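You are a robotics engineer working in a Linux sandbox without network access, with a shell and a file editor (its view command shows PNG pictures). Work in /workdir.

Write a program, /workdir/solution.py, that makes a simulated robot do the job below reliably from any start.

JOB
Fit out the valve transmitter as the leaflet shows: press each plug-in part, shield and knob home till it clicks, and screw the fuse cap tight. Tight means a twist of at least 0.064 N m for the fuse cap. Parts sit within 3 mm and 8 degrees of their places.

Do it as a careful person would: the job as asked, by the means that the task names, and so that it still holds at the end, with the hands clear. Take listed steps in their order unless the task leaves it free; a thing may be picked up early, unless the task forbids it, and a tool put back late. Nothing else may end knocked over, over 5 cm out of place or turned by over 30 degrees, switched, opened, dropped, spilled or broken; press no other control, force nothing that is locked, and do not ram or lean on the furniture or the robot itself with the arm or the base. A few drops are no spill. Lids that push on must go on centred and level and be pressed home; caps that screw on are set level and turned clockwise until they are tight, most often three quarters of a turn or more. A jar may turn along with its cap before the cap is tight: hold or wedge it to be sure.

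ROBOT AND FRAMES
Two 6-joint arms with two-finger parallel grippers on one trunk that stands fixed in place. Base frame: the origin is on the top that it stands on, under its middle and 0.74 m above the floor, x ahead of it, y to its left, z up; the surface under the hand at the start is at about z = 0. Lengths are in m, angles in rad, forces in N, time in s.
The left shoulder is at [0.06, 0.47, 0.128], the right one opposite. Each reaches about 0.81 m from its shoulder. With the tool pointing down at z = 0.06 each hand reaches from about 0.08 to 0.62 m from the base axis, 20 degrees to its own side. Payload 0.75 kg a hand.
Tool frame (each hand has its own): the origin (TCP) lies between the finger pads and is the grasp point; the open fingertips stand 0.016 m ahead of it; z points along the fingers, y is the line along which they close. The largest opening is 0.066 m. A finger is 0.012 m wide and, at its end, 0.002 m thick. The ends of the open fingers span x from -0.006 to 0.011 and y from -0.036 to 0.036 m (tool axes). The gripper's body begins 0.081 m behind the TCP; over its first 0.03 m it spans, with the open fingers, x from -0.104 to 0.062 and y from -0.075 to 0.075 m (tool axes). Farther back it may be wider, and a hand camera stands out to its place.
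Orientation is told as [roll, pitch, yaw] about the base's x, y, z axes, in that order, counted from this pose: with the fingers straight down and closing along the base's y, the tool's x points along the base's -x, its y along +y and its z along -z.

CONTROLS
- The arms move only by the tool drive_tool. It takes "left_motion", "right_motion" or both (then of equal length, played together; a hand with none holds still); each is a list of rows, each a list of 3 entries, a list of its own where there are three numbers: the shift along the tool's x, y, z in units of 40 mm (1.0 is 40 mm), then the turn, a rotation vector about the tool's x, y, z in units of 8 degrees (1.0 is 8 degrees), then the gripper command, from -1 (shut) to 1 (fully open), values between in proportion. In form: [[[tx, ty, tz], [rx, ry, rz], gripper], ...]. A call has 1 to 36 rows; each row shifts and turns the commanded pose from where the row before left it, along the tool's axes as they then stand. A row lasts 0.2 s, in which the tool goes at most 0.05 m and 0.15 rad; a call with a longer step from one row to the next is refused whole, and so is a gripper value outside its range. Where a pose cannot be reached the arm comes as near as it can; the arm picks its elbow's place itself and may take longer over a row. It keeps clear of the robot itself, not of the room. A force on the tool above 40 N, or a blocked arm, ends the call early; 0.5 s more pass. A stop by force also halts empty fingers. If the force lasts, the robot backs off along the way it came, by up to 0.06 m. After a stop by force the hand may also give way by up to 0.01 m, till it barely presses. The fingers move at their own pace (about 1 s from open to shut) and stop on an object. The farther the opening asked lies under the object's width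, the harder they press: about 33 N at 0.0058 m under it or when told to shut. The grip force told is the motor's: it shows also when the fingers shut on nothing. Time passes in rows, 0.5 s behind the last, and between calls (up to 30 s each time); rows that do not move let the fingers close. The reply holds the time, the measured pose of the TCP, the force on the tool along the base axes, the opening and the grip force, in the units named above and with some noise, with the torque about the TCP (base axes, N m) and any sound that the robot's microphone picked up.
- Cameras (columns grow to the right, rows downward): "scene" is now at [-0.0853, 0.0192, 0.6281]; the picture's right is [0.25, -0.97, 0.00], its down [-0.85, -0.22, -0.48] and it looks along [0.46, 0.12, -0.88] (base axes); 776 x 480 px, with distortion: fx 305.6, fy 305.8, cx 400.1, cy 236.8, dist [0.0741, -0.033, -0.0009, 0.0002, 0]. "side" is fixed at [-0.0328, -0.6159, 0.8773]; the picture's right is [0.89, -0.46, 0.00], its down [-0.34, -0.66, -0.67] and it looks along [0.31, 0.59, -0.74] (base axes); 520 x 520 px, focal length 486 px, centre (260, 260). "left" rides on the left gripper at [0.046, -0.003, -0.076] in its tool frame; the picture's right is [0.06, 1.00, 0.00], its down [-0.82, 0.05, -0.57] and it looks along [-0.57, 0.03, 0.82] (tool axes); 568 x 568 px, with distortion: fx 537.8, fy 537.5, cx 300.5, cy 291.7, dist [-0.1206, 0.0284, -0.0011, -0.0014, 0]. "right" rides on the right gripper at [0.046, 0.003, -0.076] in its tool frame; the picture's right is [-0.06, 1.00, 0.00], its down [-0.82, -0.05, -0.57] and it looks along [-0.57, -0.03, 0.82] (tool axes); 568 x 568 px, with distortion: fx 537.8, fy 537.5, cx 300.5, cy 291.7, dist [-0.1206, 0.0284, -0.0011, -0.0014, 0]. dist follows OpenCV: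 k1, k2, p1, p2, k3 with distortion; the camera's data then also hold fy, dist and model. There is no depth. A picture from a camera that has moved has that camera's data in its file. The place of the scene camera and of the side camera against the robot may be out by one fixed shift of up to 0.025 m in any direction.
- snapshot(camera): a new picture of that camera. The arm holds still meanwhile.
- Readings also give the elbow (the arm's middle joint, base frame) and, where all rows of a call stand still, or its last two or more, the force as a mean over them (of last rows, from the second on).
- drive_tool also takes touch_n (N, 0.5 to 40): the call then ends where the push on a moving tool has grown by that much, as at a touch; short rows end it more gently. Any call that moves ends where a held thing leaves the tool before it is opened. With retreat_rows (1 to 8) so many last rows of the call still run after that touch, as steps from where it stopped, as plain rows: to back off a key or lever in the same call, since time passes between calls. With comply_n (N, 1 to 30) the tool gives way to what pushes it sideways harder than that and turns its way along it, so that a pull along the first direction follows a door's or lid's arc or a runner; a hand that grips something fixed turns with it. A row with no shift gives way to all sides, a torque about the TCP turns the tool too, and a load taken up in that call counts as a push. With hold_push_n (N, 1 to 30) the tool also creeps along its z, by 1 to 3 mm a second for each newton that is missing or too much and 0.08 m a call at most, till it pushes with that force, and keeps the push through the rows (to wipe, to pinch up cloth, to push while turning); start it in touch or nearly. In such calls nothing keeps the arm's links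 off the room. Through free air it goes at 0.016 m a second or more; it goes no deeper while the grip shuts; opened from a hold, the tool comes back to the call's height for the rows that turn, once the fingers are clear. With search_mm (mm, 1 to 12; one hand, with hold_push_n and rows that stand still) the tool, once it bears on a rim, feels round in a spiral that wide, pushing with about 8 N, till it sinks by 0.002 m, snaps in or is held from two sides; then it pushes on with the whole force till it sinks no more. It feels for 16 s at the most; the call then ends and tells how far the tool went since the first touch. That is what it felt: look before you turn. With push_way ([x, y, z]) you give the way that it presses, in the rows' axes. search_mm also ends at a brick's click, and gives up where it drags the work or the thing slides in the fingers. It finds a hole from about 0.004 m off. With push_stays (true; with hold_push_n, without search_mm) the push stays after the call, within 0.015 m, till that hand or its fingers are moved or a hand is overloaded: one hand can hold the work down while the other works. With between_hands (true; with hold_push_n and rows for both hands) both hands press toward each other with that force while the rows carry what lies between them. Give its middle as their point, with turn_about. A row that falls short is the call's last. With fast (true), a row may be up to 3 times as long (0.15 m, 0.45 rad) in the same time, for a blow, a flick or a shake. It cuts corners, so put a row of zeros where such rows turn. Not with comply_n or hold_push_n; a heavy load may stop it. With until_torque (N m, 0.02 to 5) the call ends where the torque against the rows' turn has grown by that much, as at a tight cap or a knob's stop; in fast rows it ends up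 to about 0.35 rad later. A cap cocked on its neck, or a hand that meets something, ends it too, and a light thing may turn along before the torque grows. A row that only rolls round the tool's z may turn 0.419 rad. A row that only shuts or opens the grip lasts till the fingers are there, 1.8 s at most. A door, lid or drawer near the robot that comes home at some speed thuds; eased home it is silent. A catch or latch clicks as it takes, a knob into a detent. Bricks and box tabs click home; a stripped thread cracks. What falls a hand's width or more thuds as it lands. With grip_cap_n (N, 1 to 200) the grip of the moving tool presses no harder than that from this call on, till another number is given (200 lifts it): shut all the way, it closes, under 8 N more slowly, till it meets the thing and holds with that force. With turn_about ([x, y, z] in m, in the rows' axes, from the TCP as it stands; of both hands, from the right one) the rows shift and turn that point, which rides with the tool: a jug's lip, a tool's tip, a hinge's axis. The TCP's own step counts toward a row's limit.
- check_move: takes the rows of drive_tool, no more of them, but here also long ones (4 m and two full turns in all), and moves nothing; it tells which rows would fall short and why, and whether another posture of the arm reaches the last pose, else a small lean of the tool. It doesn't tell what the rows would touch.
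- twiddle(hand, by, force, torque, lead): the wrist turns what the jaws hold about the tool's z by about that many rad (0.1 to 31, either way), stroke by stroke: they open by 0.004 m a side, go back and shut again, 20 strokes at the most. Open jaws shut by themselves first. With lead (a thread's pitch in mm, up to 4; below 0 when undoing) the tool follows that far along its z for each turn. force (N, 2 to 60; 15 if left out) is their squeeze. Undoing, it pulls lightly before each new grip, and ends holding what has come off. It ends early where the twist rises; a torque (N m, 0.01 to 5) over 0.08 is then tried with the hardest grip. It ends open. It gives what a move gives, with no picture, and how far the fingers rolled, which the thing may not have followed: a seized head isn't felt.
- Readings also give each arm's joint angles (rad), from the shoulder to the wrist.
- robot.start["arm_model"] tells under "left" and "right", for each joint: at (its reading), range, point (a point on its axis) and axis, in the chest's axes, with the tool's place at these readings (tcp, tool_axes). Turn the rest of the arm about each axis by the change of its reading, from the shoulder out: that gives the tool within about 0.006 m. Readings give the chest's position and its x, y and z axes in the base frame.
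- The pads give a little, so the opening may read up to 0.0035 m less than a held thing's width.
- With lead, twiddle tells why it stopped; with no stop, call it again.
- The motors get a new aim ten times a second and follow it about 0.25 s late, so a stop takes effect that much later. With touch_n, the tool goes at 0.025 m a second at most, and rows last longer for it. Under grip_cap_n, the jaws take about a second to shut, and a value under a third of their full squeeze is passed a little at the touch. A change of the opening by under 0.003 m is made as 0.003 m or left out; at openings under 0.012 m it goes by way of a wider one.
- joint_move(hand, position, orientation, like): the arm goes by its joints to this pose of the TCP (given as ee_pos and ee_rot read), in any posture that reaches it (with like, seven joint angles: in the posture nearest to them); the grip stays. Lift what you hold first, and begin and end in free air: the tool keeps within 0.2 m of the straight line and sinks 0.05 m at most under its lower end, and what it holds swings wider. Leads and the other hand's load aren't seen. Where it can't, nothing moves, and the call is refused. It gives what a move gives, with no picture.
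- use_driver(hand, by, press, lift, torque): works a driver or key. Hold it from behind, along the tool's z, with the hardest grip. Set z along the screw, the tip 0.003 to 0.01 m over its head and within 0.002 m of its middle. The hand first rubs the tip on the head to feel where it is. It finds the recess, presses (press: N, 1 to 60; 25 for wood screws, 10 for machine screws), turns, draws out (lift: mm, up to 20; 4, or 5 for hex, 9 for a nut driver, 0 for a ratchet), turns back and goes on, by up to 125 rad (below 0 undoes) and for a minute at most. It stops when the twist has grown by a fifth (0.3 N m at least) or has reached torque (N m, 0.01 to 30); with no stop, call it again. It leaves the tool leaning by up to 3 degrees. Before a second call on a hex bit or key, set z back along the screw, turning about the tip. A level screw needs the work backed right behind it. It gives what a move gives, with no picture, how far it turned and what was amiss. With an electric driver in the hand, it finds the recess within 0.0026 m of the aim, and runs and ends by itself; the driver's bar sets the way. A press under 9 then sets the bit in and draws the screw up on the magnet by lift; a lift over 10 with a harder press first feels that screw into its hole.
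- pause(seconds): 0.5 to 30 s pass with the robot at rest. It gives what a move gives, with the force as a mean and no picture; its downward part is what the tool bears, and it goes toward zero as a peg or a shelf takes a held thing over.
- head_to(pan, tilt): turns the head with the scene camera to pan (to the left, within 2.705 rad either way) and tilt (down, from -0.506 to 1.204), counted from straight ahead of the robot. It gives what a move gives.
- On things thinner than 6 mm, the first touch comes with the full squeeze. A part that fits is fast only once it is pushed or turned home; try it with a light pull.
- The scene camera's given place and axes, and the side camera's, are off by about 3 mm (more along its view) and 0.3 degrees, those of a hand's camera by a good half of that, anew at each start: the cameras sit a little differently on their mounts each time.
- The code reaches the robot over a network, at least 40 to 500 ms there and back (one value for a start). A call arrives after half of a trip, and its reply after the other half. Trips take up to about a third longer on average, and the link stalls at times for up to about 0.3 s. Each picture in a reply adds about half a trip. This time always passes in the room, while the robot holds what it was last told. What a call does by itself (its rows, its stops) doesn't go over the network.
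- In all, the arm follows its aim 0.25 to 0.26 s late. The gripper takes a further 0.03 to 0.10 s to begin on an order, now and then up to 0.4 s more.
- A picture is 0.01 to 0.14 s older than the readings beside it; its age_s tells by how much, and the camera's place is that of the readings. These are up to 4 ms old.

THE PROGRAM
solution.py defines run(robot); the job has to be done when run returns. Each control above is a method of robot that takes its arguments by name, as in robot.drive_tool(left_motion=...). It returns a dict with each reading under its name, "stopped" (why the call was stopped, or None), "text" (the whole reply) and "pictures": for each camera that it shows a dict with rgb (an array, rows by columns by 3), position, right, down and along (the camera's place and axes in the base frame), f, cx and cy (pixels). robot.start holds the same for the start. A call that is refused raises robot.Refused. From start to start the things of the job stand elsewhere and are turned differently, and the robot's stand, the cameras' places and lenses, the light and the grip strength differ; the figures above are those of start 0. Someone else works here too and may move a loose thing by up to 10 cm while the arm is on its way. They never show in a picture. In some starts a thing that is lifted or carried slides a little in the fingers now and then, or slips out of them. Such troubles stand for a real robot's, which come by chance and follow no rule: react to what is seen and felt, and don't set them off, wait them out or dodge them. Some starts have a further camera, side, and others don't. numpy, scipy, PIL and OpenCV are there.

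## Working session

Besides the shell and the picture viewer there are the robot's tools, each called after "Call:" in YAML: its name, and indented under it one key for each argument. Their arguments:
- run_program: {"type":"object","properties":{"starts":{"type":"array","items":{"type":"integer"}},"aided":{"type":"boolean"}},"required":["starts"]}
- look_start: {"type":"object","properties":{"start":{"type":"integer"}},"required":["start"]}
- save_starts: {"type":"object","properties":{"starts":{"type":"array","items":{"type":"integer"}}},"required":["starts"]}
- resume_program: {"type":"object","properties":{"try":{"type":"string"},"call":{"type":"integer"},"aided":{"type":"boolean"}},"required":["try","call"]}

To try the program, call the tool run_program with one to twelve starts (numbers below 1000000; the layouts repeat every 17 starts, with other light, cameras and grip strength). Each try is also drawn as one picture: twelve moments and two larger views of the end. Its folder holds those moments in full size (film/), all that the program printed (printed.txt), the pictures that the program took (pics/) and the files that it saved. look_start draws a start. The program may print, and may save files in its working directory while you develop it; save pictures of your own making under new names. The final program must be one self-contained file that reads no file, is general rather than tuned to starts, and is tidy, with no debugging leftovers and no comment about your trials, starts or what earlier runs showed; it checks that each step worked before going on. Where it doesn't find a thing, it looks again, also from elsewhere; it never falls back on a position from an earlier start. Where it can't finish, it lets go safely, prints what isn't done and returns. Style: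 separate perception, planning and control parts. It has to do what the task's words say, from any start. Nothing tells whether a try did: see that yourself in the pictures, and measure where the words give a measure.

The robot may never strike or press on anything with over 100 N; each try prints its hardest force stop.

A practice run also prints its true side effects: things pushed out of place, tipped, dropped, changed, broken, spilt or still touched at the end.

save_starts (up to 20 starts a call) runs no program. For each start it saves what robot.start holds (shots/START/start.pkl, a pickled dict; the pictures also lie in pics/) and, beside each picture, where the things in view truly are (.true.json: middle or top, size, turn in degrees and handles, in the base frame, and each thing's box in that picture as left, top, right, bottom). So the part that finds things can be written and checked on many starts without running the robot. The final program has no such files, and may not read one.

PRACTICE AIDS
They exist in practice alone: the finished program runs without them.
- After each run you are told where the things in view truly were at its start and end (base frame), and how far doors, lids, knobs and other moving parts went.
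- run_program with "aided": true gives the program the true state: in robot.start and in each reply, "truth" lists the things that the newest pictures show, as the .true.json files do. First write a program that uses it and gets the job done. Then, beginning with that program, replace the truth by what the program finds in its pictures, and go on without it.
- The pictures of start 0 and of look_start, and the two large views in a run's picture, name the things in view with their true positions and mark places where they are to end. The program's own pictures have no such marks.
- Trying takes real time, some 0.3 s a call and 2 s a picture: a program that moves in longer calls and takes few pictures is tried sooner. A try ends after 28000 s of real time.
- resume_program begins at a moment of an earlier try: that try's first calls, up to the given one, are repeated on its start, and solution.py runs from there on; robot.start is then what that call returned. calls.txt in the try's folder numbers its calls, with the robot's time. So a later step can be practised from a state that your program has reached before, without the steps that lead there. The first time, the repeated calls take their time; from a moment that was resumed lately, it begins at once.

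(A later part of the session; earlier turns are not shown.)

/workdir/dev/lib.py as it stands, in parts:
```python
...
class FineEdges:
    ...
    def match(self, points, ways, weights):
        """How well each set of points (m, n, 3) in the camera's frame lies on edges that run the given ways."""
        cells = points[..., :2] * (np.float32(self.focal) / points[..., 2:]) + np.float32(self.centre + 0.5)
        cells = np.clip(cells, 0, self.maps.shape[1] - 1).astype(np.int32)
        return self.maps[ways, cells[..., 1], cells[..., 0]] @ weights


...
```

```bash
cd /workdir; awk '/^STEP 8/{f=1} f' runs/041_start18/out.txt | grep -v "^travel\|settle" | cut -c1-190 | sed 's/  */ /g' | head -16; ls runs/041_start18 | grep "examine"; grep -n "shield" src/e_parts.py; cat dev/m.py
```

```text
STEP 8 shield #412 clicks 0
 track [77.1 77.2 77.2 77.3] [array([-0.1, 0.9, 0.1]), array([-0.1, 1. , 0.1]), array([-0.2, 1.1, 0.3]), array([-0.1, 1. , -0.1])]
 track [73.4 73.4 73.4 73.3] [array([ 0.1, -0.5, -0. ]), array([ 0.1, -0.5, -0. ]), array([ 0.1, -0.6, 0.1]), array([ 0.1, -0.5, -0.2])]
 way round shield 0.577 1.228 1.231
 examine shield 1.228 2
 track [66. 66. 66. 66.6] [array([-1.2, 0. , -0.1]), array([-1.2, 0. , -0.1]), array([-1.2, 0. , -0.4]), array([-1.3, 0.1, 0.2])]
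 track [74.3 74.2 74.6 73.6] [array([-0.8, 0.8, 0.1]), array([-0.8, 0.8, 0.1]), array([-0.8, 0.8, -0.3]), array([-0.8, 0.8, 0.5])]
 way round shield -0.284 1.067 1.066
 examine shield 1.066 2
 track [77.7 77.6 77.7 77.6] [array([-0.1, 1.7, -0.1]), array([-0.1, 1.9, -0.1]), array([-0.1, 1.9, 0.1]), array([-0.1, 1.9, -0.3])]
 track [75.6 75.6 75.6 75.6] [array([-0.2, -1.4, -0.2]), array([-0.2, -1.5, -0.2]), array([-0.2, -1.5, -0.3]), array([-0.2, -1.5, -0.1])]
 way round shield 0.31 1.269 1.274
 examine shield 1.269 2
MOVE #428 t=1014.6 shield lying [ 501.4 -291. 16.2] right tau 35 [ 9. 0. 41.6] -> fitted [336.5 9.3 50. ] cost 14.118 47.0 47.0 cpu 190
 track [78.3 78.2 78.1 78.3] [array([-0.1, -0.3, 0. ]), array([-0.1, -0.4, 0. ]), array([-0.2, -1. , 0.1]), array([-0.2, -0.6, -0.1])]
 before grasp 0.783 1.109 [ 0.2 0. -0.3 0.9 -0.7 -0. ]
o0125_examine.jpg
o0127_examine.jpg
o0142_examine.jpg
o0144_examine.jpg
o0146_examine.jpg
o0415_examine.jpg
o0418_examine.jpg
o0421_examine.jpg
o0423_examine.jpg
o0426_examine.jpg
o0428_examine.jpg
o0648_examine.jpg
o0650_examine.jpg
92:    shield = turned_outline([(15.5, 0), (15.5, 59.5)], [(15.5, 0), (15.5, 59.5)], [(15.5, 0, 59.5)])
107:        Kind("shield", (15.5, 15.5), 59.5, 0, True, True, shield, [(5, 55, BLACK)], marks_on(shield, rings=[(5.6, 59.5)])),
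118:PART_COUNTS = {name: 1 for name in KINDS} | {"output valve": 2, "cooler": 2, "small valve": 3, "shield": 3, "knob": 2}
189:         "small valve": (3, 37, (21, 21)), "shield": (2, 59, (31, 31)), "relay": (2, 36, (28, 28)),
193:PRESSES = {"coil": (60, 12), "output valve": (85, 14), "cooler": (18, 12), "small valve": (45, 9), "shield": (59.5, 18),
196:PAIRED = ("shield", "knob")
231:    seats += [Seat("shield", *socket[:2], -1, socket[-1], 54) for socket in SMALL_SOCKETS]
import sys,cv2,numpy as np
cols,sc=int(sys.argv[1]),float(sys.argv[2]);ims=[]
for f in sys.argv[3:]:
    im=cv2.resize(cv2.imread(f),None,fx=sc,fy=sc,interpolation=cv2.INTER_AREA);cv2.putText(im,f.split('start')[-1],(4,14),0,.45,(0,255,255),1);ims.append(im)
h=max(i.shape[0] for i in ims);w=max(i.shape[1] for i in ims);ims=[np.pad(i,((0,h-i.shape[0]),(0,w-i.shape[1]),(0,0))) for i in ims]
ims+=[np.zeros_like(ims[0])]*(-len(ims)%cols);cv2.imwrite('/workdir/tmp/a.png',np.vstack([np.hstack(ims[i:i+cols]) for i in range(0,len(ims),cols)]))
```

```bash
cd /workdir; cat src/e_parts.py
```

```text
# ======================================================================
# The parts, in mm: the origin at the middle of the foot, z up the part
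# ======================================================================

def turned_outline(profile, circles, cores):
    """A round part from its profile of (radius, height) pairs, its circular edges and its opaque lengths."""
    outline = Outline()
    for lower, upper in zip(profile, profile[1:]):
        if upper[1] - lower[1] > 1.8:
            outline.flank(0, 0, lower, upper, int(np.hypot(*np.subtract(upper, lower)) / 2.2) + 1)
    for radius, height in circles:
        outline.circle(0, 0, height, radius, int(2.4 * radius) + 4)
    for radius, bottom, top in cores:
        outline.tube(0, 0, bottom, top, 0, radius)
    return outline


def valve_outline(profile, circles, cores, plate):
    radius, bottom, top = plate
    outline = turned_outline(profile, circles, cores + [plate])
    outline.flank(0, 0, (radius, bottom + 2), (radius, top - 2), int((top - bottom) / 4))
    return outline


def can_outline(half_x, half_y, height, seam=None):
    outline = Outline()
    outline.block((-half_x, -half_y, 0), (half_x, half_y, height), 1.5, 1.8)
    if seam:
        outline.rectangle(0, 0, seam, half_x, half_y, 3)
    return outline


def marks_on(body, pins=(), pin_length=0, rings=()):
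    """Details that show at one end of a part only: pins at (x, y) places, and rings of (radius, height)."""
    outline = Outline()
    outline.tubes, outline.boxes = body.tubes, body.boxes
    for x, y in pins:
        outline.line((x, y, -0.8), (x, y, -pin_length), 4)
    for radius, height in rings:
        outline.circle(0, 0, height, radius, 20)
        outline.tube(0, 0, height, height + 2, 12, 15)      # keeps a ring that is seen edge on from counting
    return outline


def pin_ring(radius):
    return [(radius * np.cos(angle), radius * np.sin(angle)) for angle in np.arange(16) * np.pi / 8]


@dataclass
class Kind:
    """What a kind of part looks like and where it can be held."""
    name: str
    half: tuple         # half its size along x and y
    height: float
    pins: float
    is_round: bool
    lies: bool          # how it is usually found
    outline: Outline
    colours: list       # (from height, to height, colour)
    marks: Outline = None

    @property
    def bulk(self):
        return self.height * self.half[X] * self.half[Y]


# Colours as the logarithm of red to green, blue to green and brightness, against the table's; then the leeway of each.
ORANGE = (0.51, -0.41, -0.43), (0.14, 0.17, 0.4)
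BROWN = (0.19, 0.02, -0.9), (0.1, 0.1, 0.35)
GLASS = (-0.09, 0.17, -0.42), (0.05, 0.06, 0.25)
SILVER = (-0.07, 0.18, 0.1), (0.05, 0.06, 0.7)
BLACK = (-0.06, 0.15, -1.0), (0.08, 0.09, 0.4)
GREEN = (-0.74, -0.32, -0.5), (0.35, 0.2, 0.35)
STEEL = (-0.06, 0.17, 0.1), (0.06, 0.08, 0.7)
MAROON = (0.76, 0.14, -0.42), (0.3, 0.1, 0.45)
CREAM = (-0.02, 0.02, 0.41), (0.05, 0.07, 0.35)
CRYSTAL_COLOURS = {"red": ((0.87, 0.12, -0.43), (0.35, 0.1, 0.45)), "yellow": ((0.1, -0.95, 0), (0.08, 0.45, 0.45)),
                   "blue": ((-0.41, 0.8, -0.3), (0.25, 0.3, 0.45))}


def describe_kinds():
    coil = turned_outline([(15, 1.6), (15, 21), (15.7, 21), (15.7, 55), (15, 55), (15, 58.4)],
                          [(13.4, 0), (15, 1.6), (15, 58.4), (13.4, 60)], [(13.4, 0, 60), (15, 1.6, 58.4)])
    output = valve_outline([(16.4, 1.5), (16.4, 21.2), (15.7, 21.2), (18, 27.5), (18, 74), (12.9, 82.8), (6.3, 85.2),
                            (4.4, 85.2), (4.4, 95)], [(14.9, 0), (16.4, 1.5), (16.4, 21.2), (3.9, 95.2), (15.5, 31.6),
                                                      (15.5, 68.7)],
                           [(14.9, 0, 2), (16.4, 1.5, 21.2), (3.9, 85, 95.2)], (11.1, 31.6, 68.7))
    small = valve_outline([(10.5, 1.2), (10.5, 37.5), (5.4, 44.4), (2.1, 47.7)], [(9.3, 0), (9.1, 8.2), (9.1, 33.3)],
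                          [(9.3, 0, 3)], (6.7, 8.2, 33.3))
    shield = turned_outline([(15.5, 0), (15.5, 59.5)], [(15.5, 0), (15.5, 59.5)], [(15.5, 0, 59.5)])
    cooler = turned_outline([(12.9, 1), (12.9, 18)], [(12.9, 18), (12.9, 1), (8, 18)], [(12.9, 0, 18)])
    fuse = turned_outline([(5, 1), (5, 37)], [(4.3, 38), (5, 28.4), (5, 9.6), (5, 1)], [(5, 1, 37), (4.3, 0, 38)])
    cap = turned_outline([(12.3, 0), (12.3, 20), (13.1, 20), (13.1, 31)], [(12.3, 0), (13.1, 31)],
                         [(12.3, 0, 20), (13.1, 20, 31)])
    knob = turned_outline([(15.8, 0), (15.8, 2.3), (11.8, 2.3), (11.8, 21)], [(15.8, 0), (15.8, 2.3), (11.8, 21)],
                          [(15.8, 0, 2.3), (11.8, 0, 21)])
    relay, crystal = can_outline(14, 14, 37, 7), can_outline(4.5, 9.5, 24)
    crystal_pins = marks_on(crystal, [(0, side * y) for side in (-1, 1) for y in (5.5, 6.7)], 4)
    kinds = [
        Kind("coil", (15.8, 15.8), 60, 7, True, True, coil, [(4, 56, ORANGE)], marks_on(coil, pin_ring(9), 7)),
        Kind("output valve", (18, 18), 95.2, 9, True, True, output, [(4, 18, BROWN), (35, 65, GLASS)]),
        Kind("cooler", (12.9, 12.9), 18, 0, True, False, cooler, [(16, 18, SILVER)]),
        Kind("small valve", (10.5, 10.5), 47.7, 6.5, True, True, small, [(12, 30, GLASS)],
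             marks_on(small, pin_ring(6), 6.5)),
        Kind("shield", (15.5, 15.5), 59.5, 0, True, True, shield, [(5, 55, BLACK)], marks_on(shield, rings=[(5.6, 59.5)])),
        Kind("relay", (14, 14), 37, 7, False, True, relay, [(1.5, 5.5, BLACK), (10, 34, GREEN)]),
        Kind("fuse", (5, 5), 38, 0, True, False, fuse, [(30, 37, STEEL)]),
        Kind("fuse cap", (13.1, 13.1), 31, 0, True, False, cap, [(20, 31, MAROON)]),
        Kind("knob", (15.8, 15.8), 21, 0, True, False, knob, [(18, 21, CREAM)])]
    kinds += [Kind(name + " crystal", (4.5, 9.5), 24, 4, False, True, crystal, [(4, 20, colour)], crystal_pins)
              for name, colour in CRYSTAL_COLOURS.items()]
    return {kind.name: kind for kind in kinds}


KINDS = describe_kinds()
PART_COUNTS = {name: 1 for name in KINDS} | {"output valve": 2, "cooler": 2, "small valve": 3, "shield": 3, "knob": 2}


def resting_pose(kind, posture):
    """A part's pose on a table, with the middle of its footprint at the origin."""
    if posture == "standing":
        return np.eye(4)
    if posture == "upside down":
        return shift(z=kind.height * MM) @ spin(X, np.pi)
    if posture == "lying":
        return shift(-kind.height / 2 * MM, 0, kind.half[X] * MM) @ spin(Y, np.pi / 2)
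    return shift(-kind.height / 2 * MM, 0, kind.half[Y] * MM) @ spin(Y, np.pi / 2) @ spin(Z, np.pi / 2)


def postures_of(kind):
    """The ways in which a part can rest on the table, the usual one first."""
    postures = ["lying", "standing"] if kind.lies else ["standing", "lying"]
    if not kind.name.endswith("valve") and kind.name != "fuse":
        postures.append("upside down")
    return postures + ["on edge"] * (kind.half[X] != kind.half[Y])


# Round parts that are thinner in places: radius, from height, to height.
STEPPED = {"output valve": [(18, -9, 84), (4.5, 84, 95.2)], "knob": [(11.8, 0, 21), (15.8, 0, 2.3)]}


def part_solids(kind, pose):
    if not kind.is_round:
        return [Solid.box(pose, *[(-half * MM, half * MM) for half in kind.half], (-kind.pins * MM, kind.height * MM))]
    posts = STEPPED.get(kind.name, [(kind.half[X], -kind.pins, kind.height)])
    return [Solid.post(pose, *np.array(post) * MM) for post in posts]


def part_balls(kind, pose):
    """Balls that cover a part."""
    radius = (kind.half[X] if kind.is_round else np.hypot(*kind.half) * 0.9) * MM
    ends = np.array([(0, 0, -kind.pins * MM + 0.6 * radius), (0, 0, kind.height * MM - 0.6 * radius)])
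    return ball_row(*move_points(pose, ends), int(kind.height * MM / radius) + 2, radius)


@dataclass(eq=False)
class Part:
    kind: Kind
    pose: np.ndarray
    posture: str
    score: float = 0.0
    certainty: float = 1.0  # how well its foot is known from its top
    seat: "Seat" = None     # where it stands on the chassis, if it does
    misses: int = 0         # how often the fingers have shut on its place in vain
    misfits: Counter = field(default_factory=Counter)       # how often each seat has failed to take it

    @property
    def middle(self):
        return (self.pose @ (0, 0, self.kind.height / 2 * MM, 1))[:3]

    @property
    def is_upright(self):
        return abs(self.pose[Z, Z]) > 0.7

    def solids(self):
        return part_solids(self.kind, self.pose)

    def overlaps(self, other):
        """Whether the two could not both be there."""
        small, big = sorted((self, other), key=lambda part: part.kind.bulk)
        spine = move_points(small.pose, np.linspace(0.1, 0.8, 7)[:, None] * (0, 0, small.kind.height * MM))
        return big.solids()[0].distance(spine).min() - min(small.kind.half) * MM < -0.004


# Where the fingers may hold each kind: from height, to height, and the widths there along y and along x.
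HOLDS = {"coil": (3, 58, (31, 31)), "output valve": (28, 73, (36, 36)), "cooler": (2, 18, (25.8, 25.8)),
         "small valve": (3, 37, (21, 21)), "shield": (2, 59, (31, 31)), "relay": (2, 36, (28, 28)),
         "fuse": (2, 37, (10, 10)), "fuse cap": (3, 31, (25.5, 25.5)), "knob": (5, 21, (23.5, 23.5))}
HOLDS |= {name + " crystal": (1, 23, (19, 9)) for name in CRYSTAL_COLOURS}
# Where the fingertips press on each kind from above: the height, and the opening between them.
PRESSES = {"coil": (60, 12), "output valve": (85, 14), "cooler": (18, 12), "small valve": (45, 9), "shield": (59.5, 18),
           "relay": (37, 12), "knob": (21, 12)} | {name + " crystal": (24, 0) for name in CRYSTAL_COLOURS}
# Kinds whose members look alike, though each may latch on one of their seats only.
PAIRED = ("shield", "knob")


@dataclass(eq=False)
class Seat:
    """Where a part is to stand, in mm on the chassis: its foot, and the foot's height at the rim it has to pass."""
    kind: str
    x: float
    y: float
    z: float
    rim: float
    clear: float = 0        # the height of whatever the part has to be lowered over first
    clicks: bool = True

    @property
    def depth(self):
        return (self.rim - self.z) * MM

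    @property
    def lift(self):
        """How far above the seat the part is free to move sideways."""
        return (max(self.rim + KINDS[self.kind].pins, self.clear) - self.z) * MM

    def pose(self, chassis):
        return chassis @ shift(self.x * MM, self.y * MM, self.z * MM)


def leaflet_steps():
    """The seats in the order in which the leaflet fills them."""
    def inside(kind, socket, clicks=True):
        return Seat(kind, *socket[:2], KINDS[kind].pins - 1, socket[-1], clicks=clicks)

    seats = [inside("coil", COIL_SOCKET)] + [inside("output valve", socket) for socket in OUTPUT_SOCKETS]
    seats += [Seat("cooler", *socket[:2], 93.5, 103.3, clicks=False) for socket in OUTPUT_SOCKETS]
    seats += [inside("small valve", socket) for socket in SMALL_SOCKETS]
    seats += [Seat("shield", *socket[:2], -1, socket[-1], 54) for socket in SMALL_SOCKETS]
    seats += [inside("relay", RELAY_SOCKET), inside("fuse", FUSE_HOLDER, False)]
    seats += [Seat("fuse cap", *FUSE_HOLDER[:2], 18.8, FUSE_HOLDER[-1], 38, False)]
    seats += [inside(colour + " crystal", socket) for colour, socket in CRYSTAL_SOCKETS.items()]
    return seats + [Seat("knob", *shaft[:2], 4.6, shaft[-1]) for shaft in SHAFTS]
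```

```bash
cd /workdir/runs/041_start18; python /workdir/dev/m.py 4 0.75 o0421_examine.jpg o0423_examine.jpg o0578_pre.jpg o0606_pre.jpg o0621_held.jpg o0639_held.jpg o0648_examine.jpg o0650_examine.jpg
```

```text
(no output)
```

View /workdir/tmp/a.png

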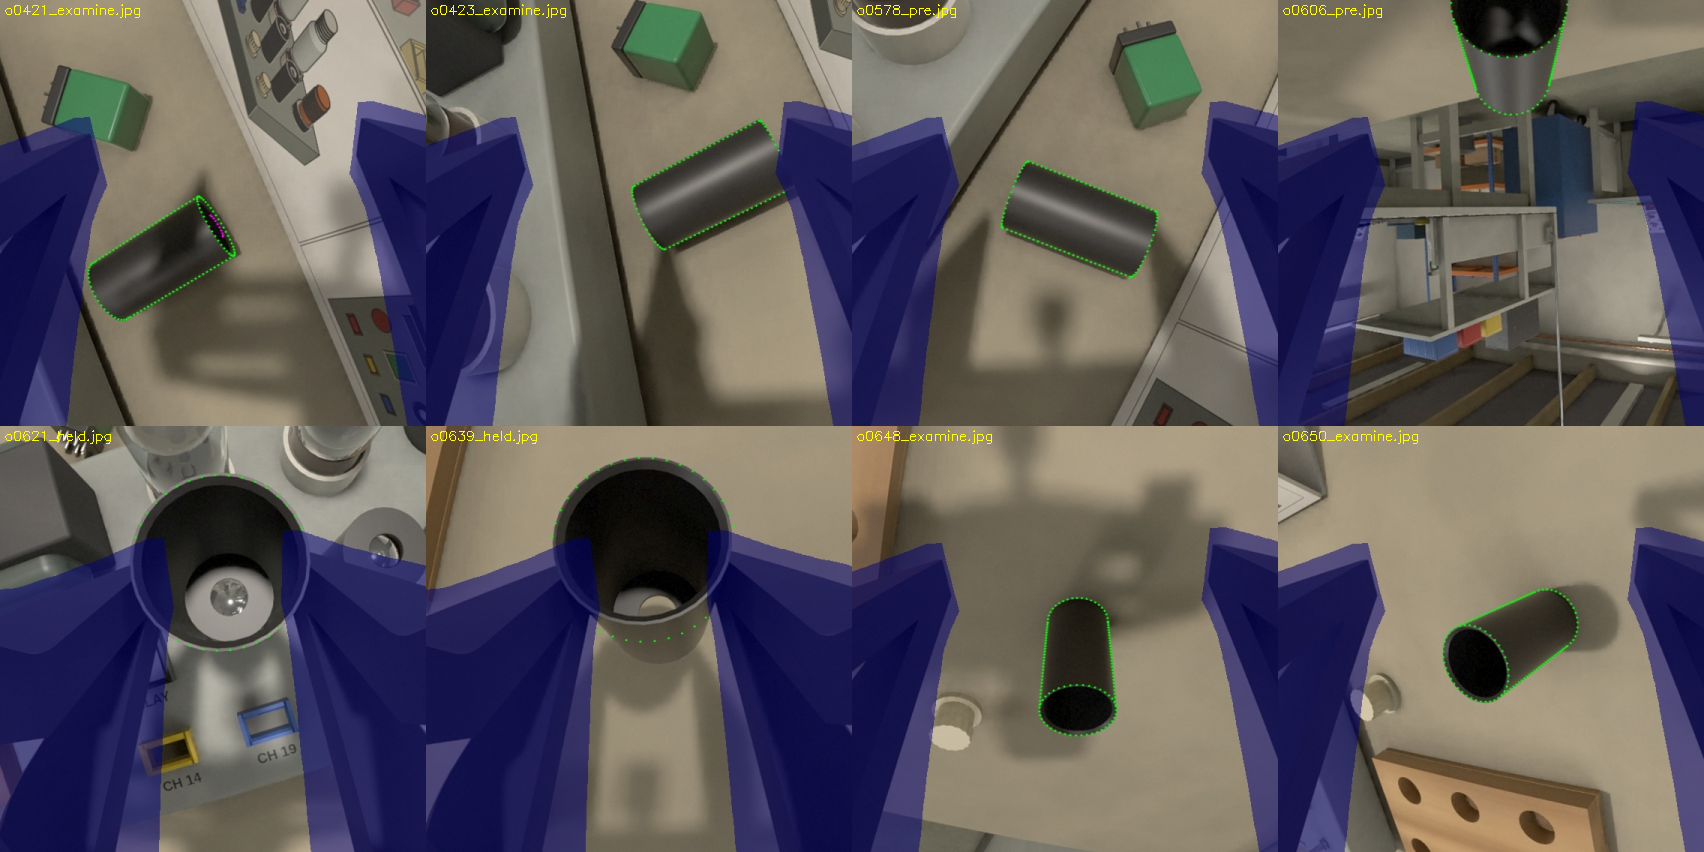

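```bash
cd /workdir; awk '/^STEP 8/{f=1} f' runs/041_start37/out.txt | grep -v "^travel\|settle\|track" | cut -c1-150 | sed 's/  */ /g' | sed -n '8,150p'; cat dev/pics.py
```

```text
MOVE #397 t=954.2 shield lying [ 520.3 -365.9 16.1] right tau 40 [ 6. 0. 59.4] -> fitted [339.2 5.1 50. ] cost 12.136 47.0 47.0 cpu 193
 before grasp 0.749 1.083 [ 0.7 -0. -0.8 0.1 -1.8 0. ]
 TRUE pre #399 [ 3.2 2.3 -0.7] (90, -126.0) 89.758
 way round shield 0.162 1.082 1.071
 shut 30.0 31.0 [-0.4 0.4 0.7] [-0.1 0.1 1.1]
 in hand 0.641 [-1.6 0.5 0.2 8.6 31. -0. ]
 in hand 0.652 [-1.3 0.4 0.3 6.3 31.3 0. ]
 TRUE ref #411 [ 3.6 2.3 -0.4] (90, -31.0) 87.965
 slide 0.0 [0. 0.] 0.565 0.565 0.565 down [0.8 0.6]
 in hand 0.801 [-1.4 -0.1 -0.6 -0.4 23. 0. ]
 TRUE held #413 [2.9 2.3 0.5] (90, -27.0) 86.6
 slide 0.0 [0. 0.] 0.518 0.518 0.518 down [-0.6 0.8]
 in hand 0.719 [-0. 0.1 0.3 0.8 2.6 0. ]
 TRUE held #415 [1.3 1.6 0.2] (3, -136.0) 0.085
 chassis [-0. 0.2] 0.764 204
 hover [-0.3 -0.6 20.2 -1.6 1.3 0.7]
 sink 0 [-1.1 0.1 16.6 -2.6 8.4 0.9] [1.1 2. 3.7]
 sink 0 [-3.5 -0.4 16.9 -3.6 20.6 2.4] [-1. 0.1 7.2]
 sink 3 [-0.8 -0.3 16.3 -1.4 3.9 5.4] [-4.1 -5.8 4.7]
 sink 6 [-0.8 -0.5 16.3 -4.8 2.7 -1.3] [-1.8 -1.8 9.7]
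 sink 9 [ 0. -0.4 15.9 -0.1 1.2 -0. ] [-1.1 -2.2 12.3]
 sink 12 [ 0.1 -0.6 15.7 -1.4 4.5 -1.6] [-0.5 2.3 17.4]
 sink 15 [ 3.3 -1.2 13.6 -0.9 -5.6 -1.1] [-3.5 -2.5 17.1]
 HEARD pop
 sink 15 [ 4.8 -1.6 11.7 0.4 -7.8 1.9] [-2.5 1.5 19.9]
 sink 15 [ 7.6 -0.2 3. 3.8 -20.2 -0.5] [ 1.8 5.2 14.9]
 HEARD snap
 sink 15 [ 5.1 0.5 -1.8 -1.2 -3.1 4.1] [ 6.9 12. 13.5]
 HEARD pop
 sink 15 [ 4.7 0.3 -2.7 -3.9 2.4 1.9] [ 4.5 8.2 17.7]
 sink 18 [ 4.9 0.1 -4.1 -0.3 6. 5.9] [ 5.1 9.1 19.9]
 sink 18 [ 5.5 0.1 -6. 0.3 5.6 9.5] [ 4.1 6.3 15.3]
 OUTCOME silent [339.2 5.1 50. ]
 slide 0.0 [ 2.5 -3. ] 0.347 0.276 0.347 down [-0.6 0.8]
 in hand 0.625 [ 0.1 0. 0.2 -1. -2.6 -0. ]
 TRUE held #437 [ 6.2 4. -1.9] (6, -159.0) 0.324
 ADAPT [-2.6 -0.1 3.1 -0.8 2.6 -0.6]
 slide 0.0 [0. 0.] 0.419 0.419 0.419 down [-0.6 0.8]
 in hand 0.385 [-0.3 -0.1 -0.2 -0.6 4.4 0. ]
 TRUE held #439 [ 5.3 4.4 -1.8] (5, -159.0) 0.154
 chassis [0.1 0. ] 0.745 171
 hover [ 0.7 0.3 20.8 3. -2.2 -3.4]
 sink 0 [-0.5 0.6 18.4 2.4 9.6 3.8] [-0.2 -0.6 -1.1]
 sink 0 [-1. 0.2 18.3 -2.5 8.8 5.4] [-0.6 -0.4 -1.8]
 sink 3 [-0.9 0. 18.1 -2.5 9. 3.4] [-0.7 -0.6 7.1]
 sink 6 [-0.3 0.1 18.1 -0.3 6.6 5.5] [1.2 1.8 6.7]
 sink 9 [-0.4 -0. 18. -0.2 7.6 5.6] [ 1.8 3.2 13.3]
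 sink 12 [-0.4 0.1 18. 1.5 8.4 7.4] [ 4. 6.7 14.8]
 sink 15 [-0.4 0. 17.9 1.6 9.5 6.5] [ 4.7 7.7 18.1]
 OUTCOME blocked [ 338.7 -110.9 50. ]
 slide 3.0 [0.5 0. ] 0.335 0.127 0.335 down [-0.6 0.8]
 in hand 0.664 [-2.8 -0.1 -0.3 -4. 46.8 -0. ]
 TRUE held #456 [ 3.3 3.7 -1.6] (1, -161.0) 0.446
 chassis [-0.2 0. ] 0.745 179
 hover [-0.1 0.1 21.1 -0.6 -2.7 -0. ]
 sink 0 [-0.5 0. 16.1 1. -0.7 -0.6] [ 0.9 0.1 -1.9]
 sink 0 [-1. 0.6 7.1 3.8 -0.7 -4. ] [-0.2 1.9 -0.2]
 sink 0 [-1.2 0.8 2. 3.6 -0.9 -1.4] [ 0.2 -0.2 -0.9]
 sink 0 [-1.4 0.2 1.8 0.6 1.3 1.2] [-3.2 -1.3 11.6]
 sink 3 [-1.5 0.2 1.6 4.3 6.1 4. ] [ 0.4 1.7 10.3]
 sink 6 [-1.1 0.2 1.4 2.3 1.9 5.1] [-1.2 -0.1 10.6]
 sink 9 [-1.1 0.1 1.3 0.9 4.2 4.4] [-0.7 1.4 14.8]
 sink 12 [ 0.1 -0.3 0.8 2.3 1.7 10.2] [-0.7 -0.2 16.1]
 sink 15 [-0. -0.3 0.8 2.5 3.9 8.3] [ 2.2 4.3 16.7]
 sink 18 [-0.2 -0.4 0.6 2. 8.1 9.1] [ 0.7 5.6 26.1]
 sink 21 [-0.2 -0.4 0.6 1.2 8.2 8.7] [ 4.4 7. 24.9]
 sink 24 [-0.1 -0.5 0.5 1.2 8.3 6.7] [ 5.5 5.3 26.3]
 OUTCOME silent [ 338.7 -110.9 50. ]
 slide -1.5 [0. 1.] 0.375 0.285 0.375 down [-0.6 0.8]
 in hand 0.697 [ 0.4 -0.1 0.3 0.1 -4.8 0. ]
 TRUE held #480 [ 3. 2.4 -0.9] (0, -118.0) 1.014
 chassis [-0.1 -0.1] 0.791 264
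 hover [-0. 1.2 20.8 4. 2. -2. ]
 sink 0 [ 0. 0.1 15.7 1.1 -1.4 -3.8] [ 0.9 1.2 -1. ]
 sink 0 [-0.9 0.6 6.7 0.2 -1. -0.5] [-0.7 -1.1 -1.4]
 sink 0 [-0.6 0.2 0.9 -2. -2.5 -0.6] [-1.9 -1.6 -0.1]
 sink 0 [-1.8 0.2 0.7 2.4 6.2 3.1] [-0.1 -2.1 10.5]
 sink 3 [-1.8 0. 0.6 1.6 6.3 1.7] [0.4 1. 9.2]
 sink 6 [-1.6 0.1 0.5 2.5 4.3 -1. ] [ 1.2 2.5 11.9]
 sink 9 [-1.4 0.1 0.4 2.4 6.3 1.2] [ 2.1 3.2 11.4]
 sink 12 [-1.4 0. 0.3 2.6 8.4 -0.7] [ 3.6 5. 13.7]
 sink 15 [-1.4 0. 0.2 2.6 8.4 -0.6] [ 4.9 5.6 17.8]
 sink 18 [-1.4 0. 0.2 2.7 8.5 -2.7] [ 5.2 5.7 22.9]
 sink 21 [-1.1 0. 0.1 2.7 8.5 -2.6] [ 5.5 6.2 23.7]
 sink 24 [-1.1 0.1 -0. 4.4 8.5 -5.8] [ 8.3 8.7 26.9]
 OUTCOME silent [339. -52.9 50. ]
 let go
 press right [[-85.5 -49.7 15.1]
 [-48.9 86.8 8.6]
 [-17.4 0. -98.5]]
 press 0 [ 0.7 -0.2 0.1 1.2 -0.6 -0.9] [ 0.2 -0.7 2.7]
 press 0 [ 0.7 -0.2 0. 1.2 -0.6 -0.9] [-0.1 -0.6 4.2]
 press 6 [ 0.9 0.2 -0.1 1.6 -6. 1. ] [ 1.6 2.2 15.7]
 press 12 [ 0.6 -0.1 -0.3 3.4 -5.2 -0.5] [ 3.7 5.6 18.9]
 press 18 [ 0.5 -0.1 -0.4 6.1 -6. 0.1] [ 4.6 7.4 23.7]
 press 24 [ 0.3 0.1 -0.5 6.5 -6.9 0.1] [ 3.3 5.9 27.6]
 press 30 [ 0.2 0.2 -0.7 6.6 -6.9 0.2] [ 6.6 8.5 37.7]
 STOPPED stopped in row 2 (right hand): the force on the tool passed its limit at 40 N (the readings are from after the stop); the commanded pose is
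MOVE #519 t=1175.1 shield racked [339. -52.9 79.8] right tau -25 [ 1. 0. 53.5] -> standing [ 393.2 -513.1 0. ] cost 21.173 47.0 47.0 cpu 219
 before grasp 0.744 0.686 [ 1.8 0.3 0.1 0.2 -6.3 0. ]
 TRUE pre #522 [2.1 1.6 0.1] (0, -118.0) 0.363
 shut 29.2 31.0 [ 0.3 0.2 -1.1] [ 0.2 0.4 -0.9]
 in hand 0.528 [ 0. -0.3 0.1 -2.6 -2.3 -0. ]
 in hand 0.531 [ 0. -0.3 0.3 -2.6 -0.6 -0. ]
 TRUE ref #532 [ 2.1 1.6 -0.2] (0, -118.0) 0.4
 slide 0.0 [0. 0.] 0.435 0.435 0.435 down [0.4 0.9]
 in hand 0.667 [-0.6 0.1 0.3 1.2 3.8 0. ]
 TRUE held #534 [ 2.5 2.8 -0.3] (0, -118.0) 0.363
 slide 0.0 [0. 0.] 0.509 0.509 0.509 down [0.4 0.9]
 in hand 0.636 [-0.1 0. 0. 0.5 -1. 0. ]
 TRUE held #536 [ 4.5 3.4 -0.8] (0, 107.0) 0.153
 let go
 way round shield 0.639 0.773 0.766
 examine shield 0.773 2
MOVE #548 t=1243.0 shield standing [ 393.3 -512.6 30.3] right tau -25 [ 1. 0. 53.5] -> fitted [339.2 5.1 50. ] cost 10.416 47.0 47.0 cpu 229
 before grasp 0.674 0.637 [ 0.6 0.1 -0. -0.5 -4. 0. ]
 TRUE pre #550 [ 4.5 3.1 -0.3] (0, 106.0) 0.264
 shut 29.4 31.0 [0.2 0.7 0.5] [0.2 0.8 0.5]
 in hand 0.6 [ 0. -0.1 0.2 -0.6 -2.6 -0. ]
 in hand 0.601 [-0.1 -0.1 0.2 -0.6 -2.5 -0. ]
 TRUE ref #559 [ 4.4 2.9 -0.5] (0, 106.0) 0.409
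 slide 0.0 [0. 0.] 0.542 0.542 0.542 down [0.4 0.9]
 in hand 0.649 [-0. -0. 0. -0.4 -0.6 -0. ]
 TRUE held #561 [ 4.2 3.7 -0.8] (0, 106.0) 0.572
 slide 0.0 [0. 0.] 0.394 0.394 0.394 down [0.4 0.9]
 in hand 0.62 [-0.3 0. -0.1 0.5 3.8 -0. ]
 TRUE held #563 [ 2.5 2.1 -0.4] (0, -119.0) 0.195
 chassis [0.2 0.6] 0.807 140
 hover [-0.9 -0.3 19.8 -0.7 -0.7 -1.3]
 sink 0 [-0.2 -0.1 13.8 -1.6 -2.6 -0.9] [-0.1 -0.7 -1. ]
 sink 0 [-0.3 -0.2 4.7 1.8 3.2 -3.9] [-1.6 -2.7 -2. ]
 sink 0 [-0.4 -0. 1.7 -2.2 -2.3 2.2] [ 0.5 0.1 -0.7]
 sink 0 [-0.1 0.4 1.5 2.4 -2.5 2.4] [-1. 0.8 7.9]
 sink 3 [ 0.8 0.2 1.4 1.9 -8. -4.3] [ 2.2 3.7 12.5]
 sink 6 [ 0.7 0.2 1.4 0.8 -9.8 -2.6] [ 2.1 4.6 15.3]
 sink 9 [-0. 0.1 1.3 0.1 -7.8 -3.1] [-1. -2.1 9.4]
 sink 12 [-0.3 -0. 1.3 0.2 -5.9 -4.2] [ 1.5 3.6 15.3]
 sink 15 [-0.5 0.1 1.2 0.3 -5.8 -2.2] [ 3.7 7.5 18.1]
 HEARD snap
 sink 18 [-0. -0.1 0.2 0.1 -7.7 -1.9] [ 6.5 9.6 20. ]
 OUTCOME home [339.2 5.1 50. ]
 let go
REFASTEN small valve
import pickle,glob,sys,json,numpy as np,cv2
sys.path.insert(0,'/workdir/dev')
import lib
def records(run):
    f=open('/workdir/runs/%s/pics.pkl'%run,'rb');out=[]
    while True:
        try:out.append(pickle.load(f))
        except EOFError:break
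    return out
_F={}
def files(run):
    if run not in _F:
        d='/workdir/runs/%s/'%run
        calls=[int(l.split()[0]) for l in open(d+'calls.txt') if 'snapshot' in l]
        F=sorted((f for f in glob.glob(d+'pics/*.png') if '/000_' not in f),key=lambda f:int(f.split('/')[-1].split('_')[0]))
        _F[run]=dict(zip(calls,F))
    return _F[run]
def picture(run,m):
    if m['n'] not in files(run):return None
    p=object.__new__(lib.Picture)
    p.rgb=cv2.imread(files(run)[m['n']])[...,::-1].copy()
    p.side,p.read_q,p.opening,p.pose,p.lens,p.distortion,p.table,p.n=m['side'],m['read_q'],m['opening'],m['pose'],m['lens'],m['dist'],m['table'],m['n']
    p.size=np.array(p.rgb.shape[1::-1]);p._tones=None;p.blocked=np.zeros(p.rgb.shape[:2],bool)
    p.mount=mount(run,m['side']);p.block_fingers(p.mount)
    return p
_M={}
def state(run):
    if run not in _M:
        d=pickle.load(open(sorted(glob.glob('/workdir/runs/%s/state*.pkl'%run))[0],'rb'))
        c=lib.Calibration(d['mounts'],d['first']);c.adopt(d['numbers']);_M[run]=(c,d)
    return _M[run]
def mount(run,side):return state(run)[0].mounts[side]
def sheet(ims,cols,path='/workdir/tmp/a.png'):
    h=max(i.shape[0] for i in ims);w=max(i.shape[1] for i in ims);rows=-(-len(ims)//cols)
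    S=np.zeros((rows*h,cols*w,3),'u1')
    for k,i in enumerate(ims):S[k//cols*h:k//cols*h+i.shape[0],k%cols*w:k%cols*w+i.shape[1]]=i
    cv2.imwrite(path,S[...,::-1])
def bright(p):return (255*(p.rgb/255)**0.7).astype('u1')
```

```bash
cd /workdir/runs/041_start37; python /workdir/dev/m.py 3 1 o0399_pre.jpg o0411_ref.jpg o0413_held.jpg o0415_held.jpg o0439_held.jpg o0456_held.jpg; cat /workdir/dev/errs.py
```

```text
import sys,re,glob,numpy as np
for r in sys.argv[1:]:
  for f in sorted(glob.glob('/workdir/runs/%s*/out.txt'%r)):
    L=[];kind='';sl=''
    for l in open(f):
        if l.startswith('MOVE'):kind=' '.join(l.split('[')[0].split()[3:])
        if l.strip().startswith('slide'):sl=l.split('down')[0].strip()
        m=re.match(r'\s+TRUE (\w+) #(\d+) \[(.*?)\] \((\w+), (.*?)\) (.*)',l)
        if m:L.append((m[1],int(m[2]),np.array(m[3].split(),float),float(m[4]) if m[4]!='None' else np.nan,float(m[6]),kind,sl))
    if not L:continue
    med=np.median([x[2] for x in L],0);print(f.split('/')[-2],len(L),med)
    for t,n,e,tt,te,k,sl in L:
        big=t=='held' and re.search(r'slide (-?[\d.]+) \[(.*?)\]',sl);big=big and (abs(float(big[1]))>2 or np.abs(np.array(big[2].split(),float)).max()>1.2)
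        if abs(tt-te)>3 or np.linalg.norm(e-med)>4 or big:print('   ',t,n,k,(e-med).round(1),tt,te,sl if t=='held' else '')
```

View /workdir/tmp/a.png

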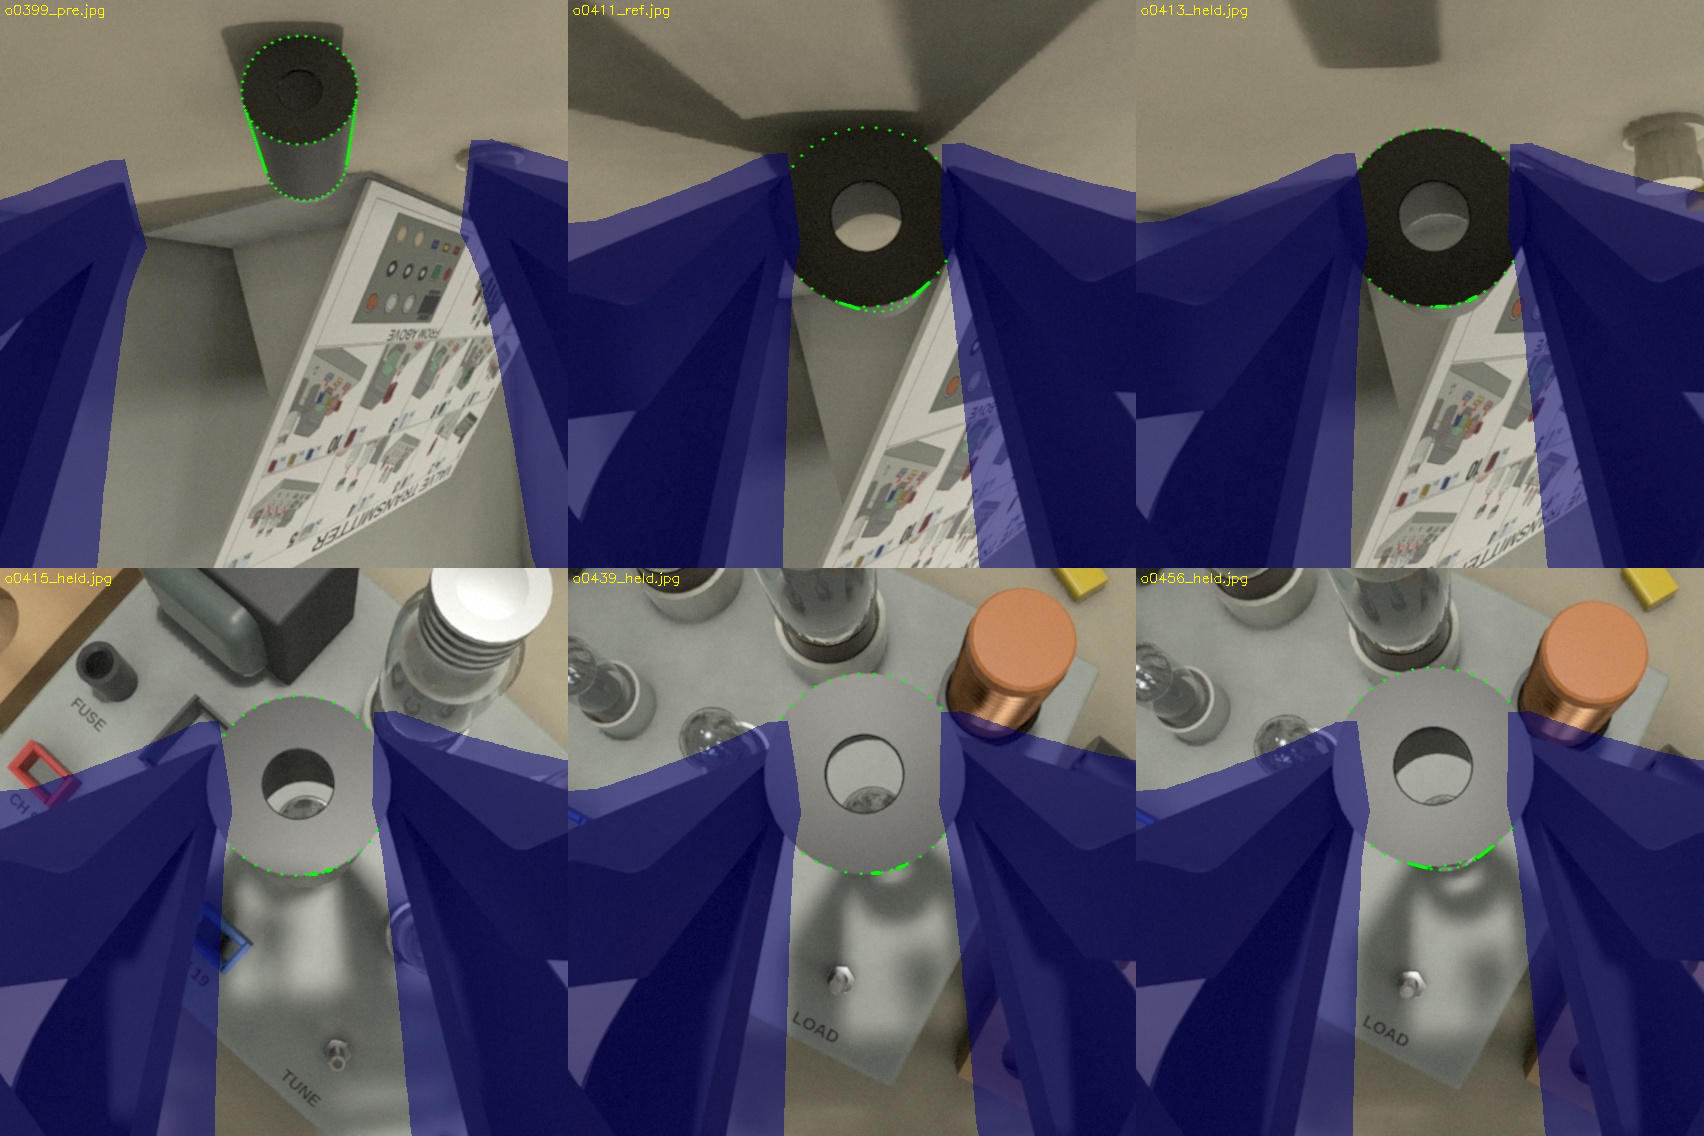

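```bash
cd /workdir; cat src/f_vision.py | sed -n '1,200p' | awk '/def edge_samples/,/^def fit_outline/' ; cat > dev/t60.py <<'E'
import sys,re,glob,numpy as np,collections
rows=[]
for f in sorted(glob.glob('/workdir/runs/03[4-9]*/out.txt')+glob.glob('/workdir/runs/04[1-9]*/out.txt')):
    cur=None
    for l in open(f):
        if l.startswith('MOVE'):
            m=re.match(r'MOVE #(\d+) t=\S+ (.*?) (lying|standing|racked|upside down|on edge) .*tau (-?\d+) \[(.*?)\] -> (\w+)',l)
            cur=dict(run=f.split('/')[-2],n=int(m[1]),kind=m[2],tau=int(m[4]),g=np.array(m[5].split(),float),to=m[6],tw=[],done=False,slid=False);last=None
        if cur is None or cur['done']:continue
        m=re.match(r'\s+in hand (\S+) \[(.*?)\]',l)
        if m:last=np.array(m[2].split(),float)
        m=re.match(r'\s+slide (\S+) \[(.*?)\]',l)
        if m and (float(m[1]) or np.abs(np.array(m[2].split(),float)).max()>0):cur['slid']=True
        m=re.match(r'\s+TRUE (ref|held) #(\d+) \[(.*?)\] \((\w+), (.*?)\) (.*)',l)
        if m and m[4]!='None':cur['tw'].append(np.hypot(last[3],last[4])*np.sign(last[4] if abs(last[4])>abs(last[3]) else last[3]));cur['err']=float(m[4])-float(m[6])
        if re.match(r'\s+(chassis|let go)',l) and 'err' in cur:cur['done']=True;rows.append(cur)
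print(len(rows))
by=collections.defaultdict(list)
for r in rows:by[r['kind'].split()[-1] if 'crystal' in r['kind'] else r['kind']].append(r)
for k,R in by.items():
    R=[r for r in R if not r['slid'] and abs(r['err'])<20];e=np.array([abs(r['err']) for r in R]);t=np.array([abs(sum(r['tw']))/17.45 for r in R])
    print(k,len(R),'err>1.5',(e>1.5).sum(),'corr>1deg',(t>1).sum(),'both',((e>1.2)&(t>1)).sum())
    for r in R:
        if abs(r['err'])>1.6 or abs(sum(r['tw']))>26:print('    ',r['run'],r['n'],r['tau'],r['g'],r['to'],np.round(r['tw']),round(r['err'],1))
E
python dev/t60.py
```

```text
def edge_samples(picture, outline, pose, screens=()):
    """The visible edge points of a thing: in its own frame, as pixels, and their direction there."""
    eye = inverse(pose) @ picture.pose[:, 3]
    points, directions = outline.seen_from(eye[:3])
    world = move_points(pose, points)
    pixels = picture.project(world)
    shows = picture.shows(pixels) & ((world - picture.pose[:3, 3]) @ picture.pose[:3, Z] > 0.02)
    shows[shows] = ~screened(world[shows], picture.pose[:3, 3], screens)
    ahead = picture.project(move_points(pose, points[shows] + 1e-4 * directions[shows]))
    return points[shows], pixels[shows], unit(ahead - pixels[shows])


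def sample_image(image, pixels):
    pixels = pixels.astype(np.float32)
    return cv2.remap(image, pixels[..., 0], pixels[..., 1], cv2.INTER_LINEAR, borderMode=cv2.BORDER_REPLICATE)


class EdgeMatch:
    """The edges in a picture that lie near those of an outline, and how they pull on its pose."""

    def __init__(self, picture, outline, pose, width, screens=()):
        points, pixels, tangents = edge_samples(picture, outline, pose, screens)
        self.width, self.count = width, len(points)
        if not self.count:
            return
        normals = np.c_[-tangents[:, 1], tangents[:, 0]]
        reach = int(3 * width + 2)
        across = pixels[:, None] + np.arange(-reach - 1, reach + 2)[:, None] * normals[:, None]
        profile = sum(sample_image(picture.tones, across + k * tangents[:, None]) for k in (-1.5, 0, 1.5)) / 3
        slope = np.linalg.norm(profile[:, 2:] - profile[:, :-2], axis=2) / 3.46
        before, here, after = slope[:, :-2], slope[:, 1:-1], slope[:, 2:]
        peak = (here > before) & (here >= after) & (here > 1)
        nudge = 0.5 * (before - after) / np.minimum(before - 2 * here + after, -1e-6)
        self.offsets = np.arange(-reach + 1, reach) + np.where(peak, nudge, 0)
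        self.strengths = np.where(peak, here / (here + 4), 0)
        view = inverse(picture.pose) @ pose
        seen = move_points(view, points)
        pull = np.c_[normals, -(normals * seen[:, :2]).sum(1) / seen[:, Z]] * picture.lens[0, 0] / seen[:, 2:]
        pull = pull @ view[:3, :3]
        self.jacobian = np.c_[pull, np.cross(points, pull)]

    def equations(self, change):
        """Information matrix and vector for a change of pose, and the share of edges that then agree."""
        misses = self.offsets - (self.jacobian @ change)[:, None]
        votes = self.strengths * np.exp(-0.5 * (misses / self.width) ** 2)
        total = votes.sum(1)
        trust = total / (total + 0.08)
        weighted = self.jacobian.T * trust / (2 * self.width) ** 2
        return weighted @ self.jacobian, weighted @ ((votes * self.offsets).sum(1) / (total + 1e-9)), trust.mean()


@dataclass
class Fit:
    pose: np.ndarray
    agreement: float
    count: int
    information: np.ndarray


def fit_outline(picture, outline, guess, spread, widths=(3, 2, 1.5, 1, 0.8), screens=()):
530
coil 31 err>1.5 0 corr>1deg 12 both 0
     034_start20 129 -55 [-6.  0. 54.] fitted [17.  3.  9.] 0.4
output valve 62 err>1.5 3 corr>1deg 18 both 1
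     034_start17 200 -50 [-6.   0.  64.2] fitted [-18. -16.  -4.] -0.1
     035_start27 207 105 [ 1.   0.  54.6] lying [ 9. 55. 24.  3.] 0.8
     035_start31 137 -50 [-6.   0.  64.2] fitted [-14.  -9. -23.] 0.7
     037_start26 185 -50 [-6.   0.  64.2] fitted [-17.  -4. -49.  -8.] -0.3
     039_start34 194 -55 [-6.   0.  64.2] fitted [ 6.  6. -5.] 3.9
     039_start56 191 40 [ 6.   0.  64.2] fitted [-7. -3.  8.] 2.4
     041_start18 233 40 [ 6.   0.  64.2] fitted [-23.  -9.  -5.] 0.6
     041_start50 205 -55 [-6.   0.  73.7] fitted [-11.  -5. -46. -17.] 0.0
     041_start99 218 -80 [-12.    0.   73.7] fitted [-14.  -4.  -2.] 1.8
cooler 44 err>1.5 0 corr>1deg 0 both 0
small valve 80 err>1.5 6 corr>1deg 20 both 3
     034_start21 373 40 [10.   0.  30.9] fitted [-20. -10.  -9.] 1.6
     035_start21 421 -85 [-13.    0.   40.5] fitted [  9. -13.   5.] 3.5
     035_start27 321 40 [10.   0.  30.9] fitted [17.  7.  6.] 0.5
     037_start26 274 50 [11.   0.  30.9] fitted [21.  9.  3.] -0.1
     037_start48 254 40 [10.   0.  30.9] fitted [-21.  -9. -20.] -0.1
     039_start34 364 -85 [-13.    0.   40.5] fitted [-26. -10.   9.] 2.5
     039_start41 371 65 [11.   0.  30.9] fitted [-9.  1. 18.] 2.0
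     041_start37 289 60 [10.   0.  30.9] fitted [-11.  -3.   2.] 1.6
     041_start50 289 55 [10.   0.  30.9] fitted [-22.  -8.  -4.] 0.8
     041_start82 313 40 [10.   0.  30.9] fitted [13. 13.  8.] 0.4
     041_start82 385 60 [11.   0.  30.9] fitted [-20.  -8.  -1.   2.] 0.9
     041_start99 329 -130 [-11.    0.    7.1] lying [ 3.  3. 11.] 2.3
shield 81 err>1.5 7 corr>1deg 11 both 7
     034_start17 539 40 [ 6.   0.  59.4] fitted [34. 11. -3.] 1.7
     034_start20 429 40 [ 6.   0.  59.4] fitted [19.  5.  4.] 0.8
     035_start21 655 40 [ 6.   0.  59.4] fitted [25.  4.  3.] 1.6
     037_start25 388 40 [ 6.   0.  59.4] fitted [22. 14.  3.] 1.9
     041_start37 397 40 [ 6.   0.  59.4] fitted [32. 23.  3.] 2.9
     041_start99 452 40 [ 6.   0.  59.4] fitted [14. 13.  6.] 1.6
     041_start99 549 40 [ 6.   0.  59.4] fitted [24.  7.  2.] 1.8
     041_start99 610 40 [ 6.   0.  59.4] fitted [11. 11.  7.] 0.6
relay 25 err>1.5 1 corr>1deg 6 both 0
     035_start22 608 35 [ 6.   0.  39.8] fitted [-17.  -2.  -7.] 0.6
     037_start25 546 40 [ 7.   0.  39.8] fitted [-12. -13.  -3.] 0.9
     037_start48 574 100 [5.  0.  2.8] lying [ 18.   5. -17.] 2.1
fuse 17 err>1.5 0 corr>1deg 13 both 1
     035_start22 651 -35 [-1.  0. 45.] fitted [16.  6.  4.] 0.9
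     041_start49 586 -30 [ 1.  0. 45.] fitted [16.  5.  7.] 0.8
crystal 128 err>1.5 13 corr>1deg 9 both 5
     035_start27 822 -60 [-14.   0.  28.] racked [ 0.  1. -4.] 2.8
     037_start26 987 40 [16.  0. 28.] racked [-15.   3.   1.] 1.9
     037_start28 818 40 [16.  0. 28.] racked [-10.  -9.   0.] 1.9
     039_start30 1021 -60 [-14.   0.  28.] racked [-1. -1. -3.] 3.7
     039_start30 1073 40 [16.  0. 28.] racked [-5.  1.  1.] 3.8
     039_start30 1099 5 [ 0.   3.  35.5] fitted [17. -9. -7.] 2.3
     039_start34 846 40 [16.  0. 28.] racked [-12. -13.   2.] 1.8
     039_start41 769 65 [17.   0.   0.5] lying [-12. -11. -10.] -1.6
     041_start19 985 -60 [-14.   0.  28.] racked [-1. -2. -2.] 2.9
     041_start49 764 -60 [-14.   0.  28.] racked [ 3.  3. -1.] 2.8
     041_start50 955 20 [ 0.  5. 33.] fitted [-4.  4.  3.] 1.9
     041_start99 922 40 [16.  0. 28.] racked [-12.   2.   2.] 1.8
     041_start99 980 -60 [-14.   0.  28.] racked [ 2. -1. -4.] 2.7
```

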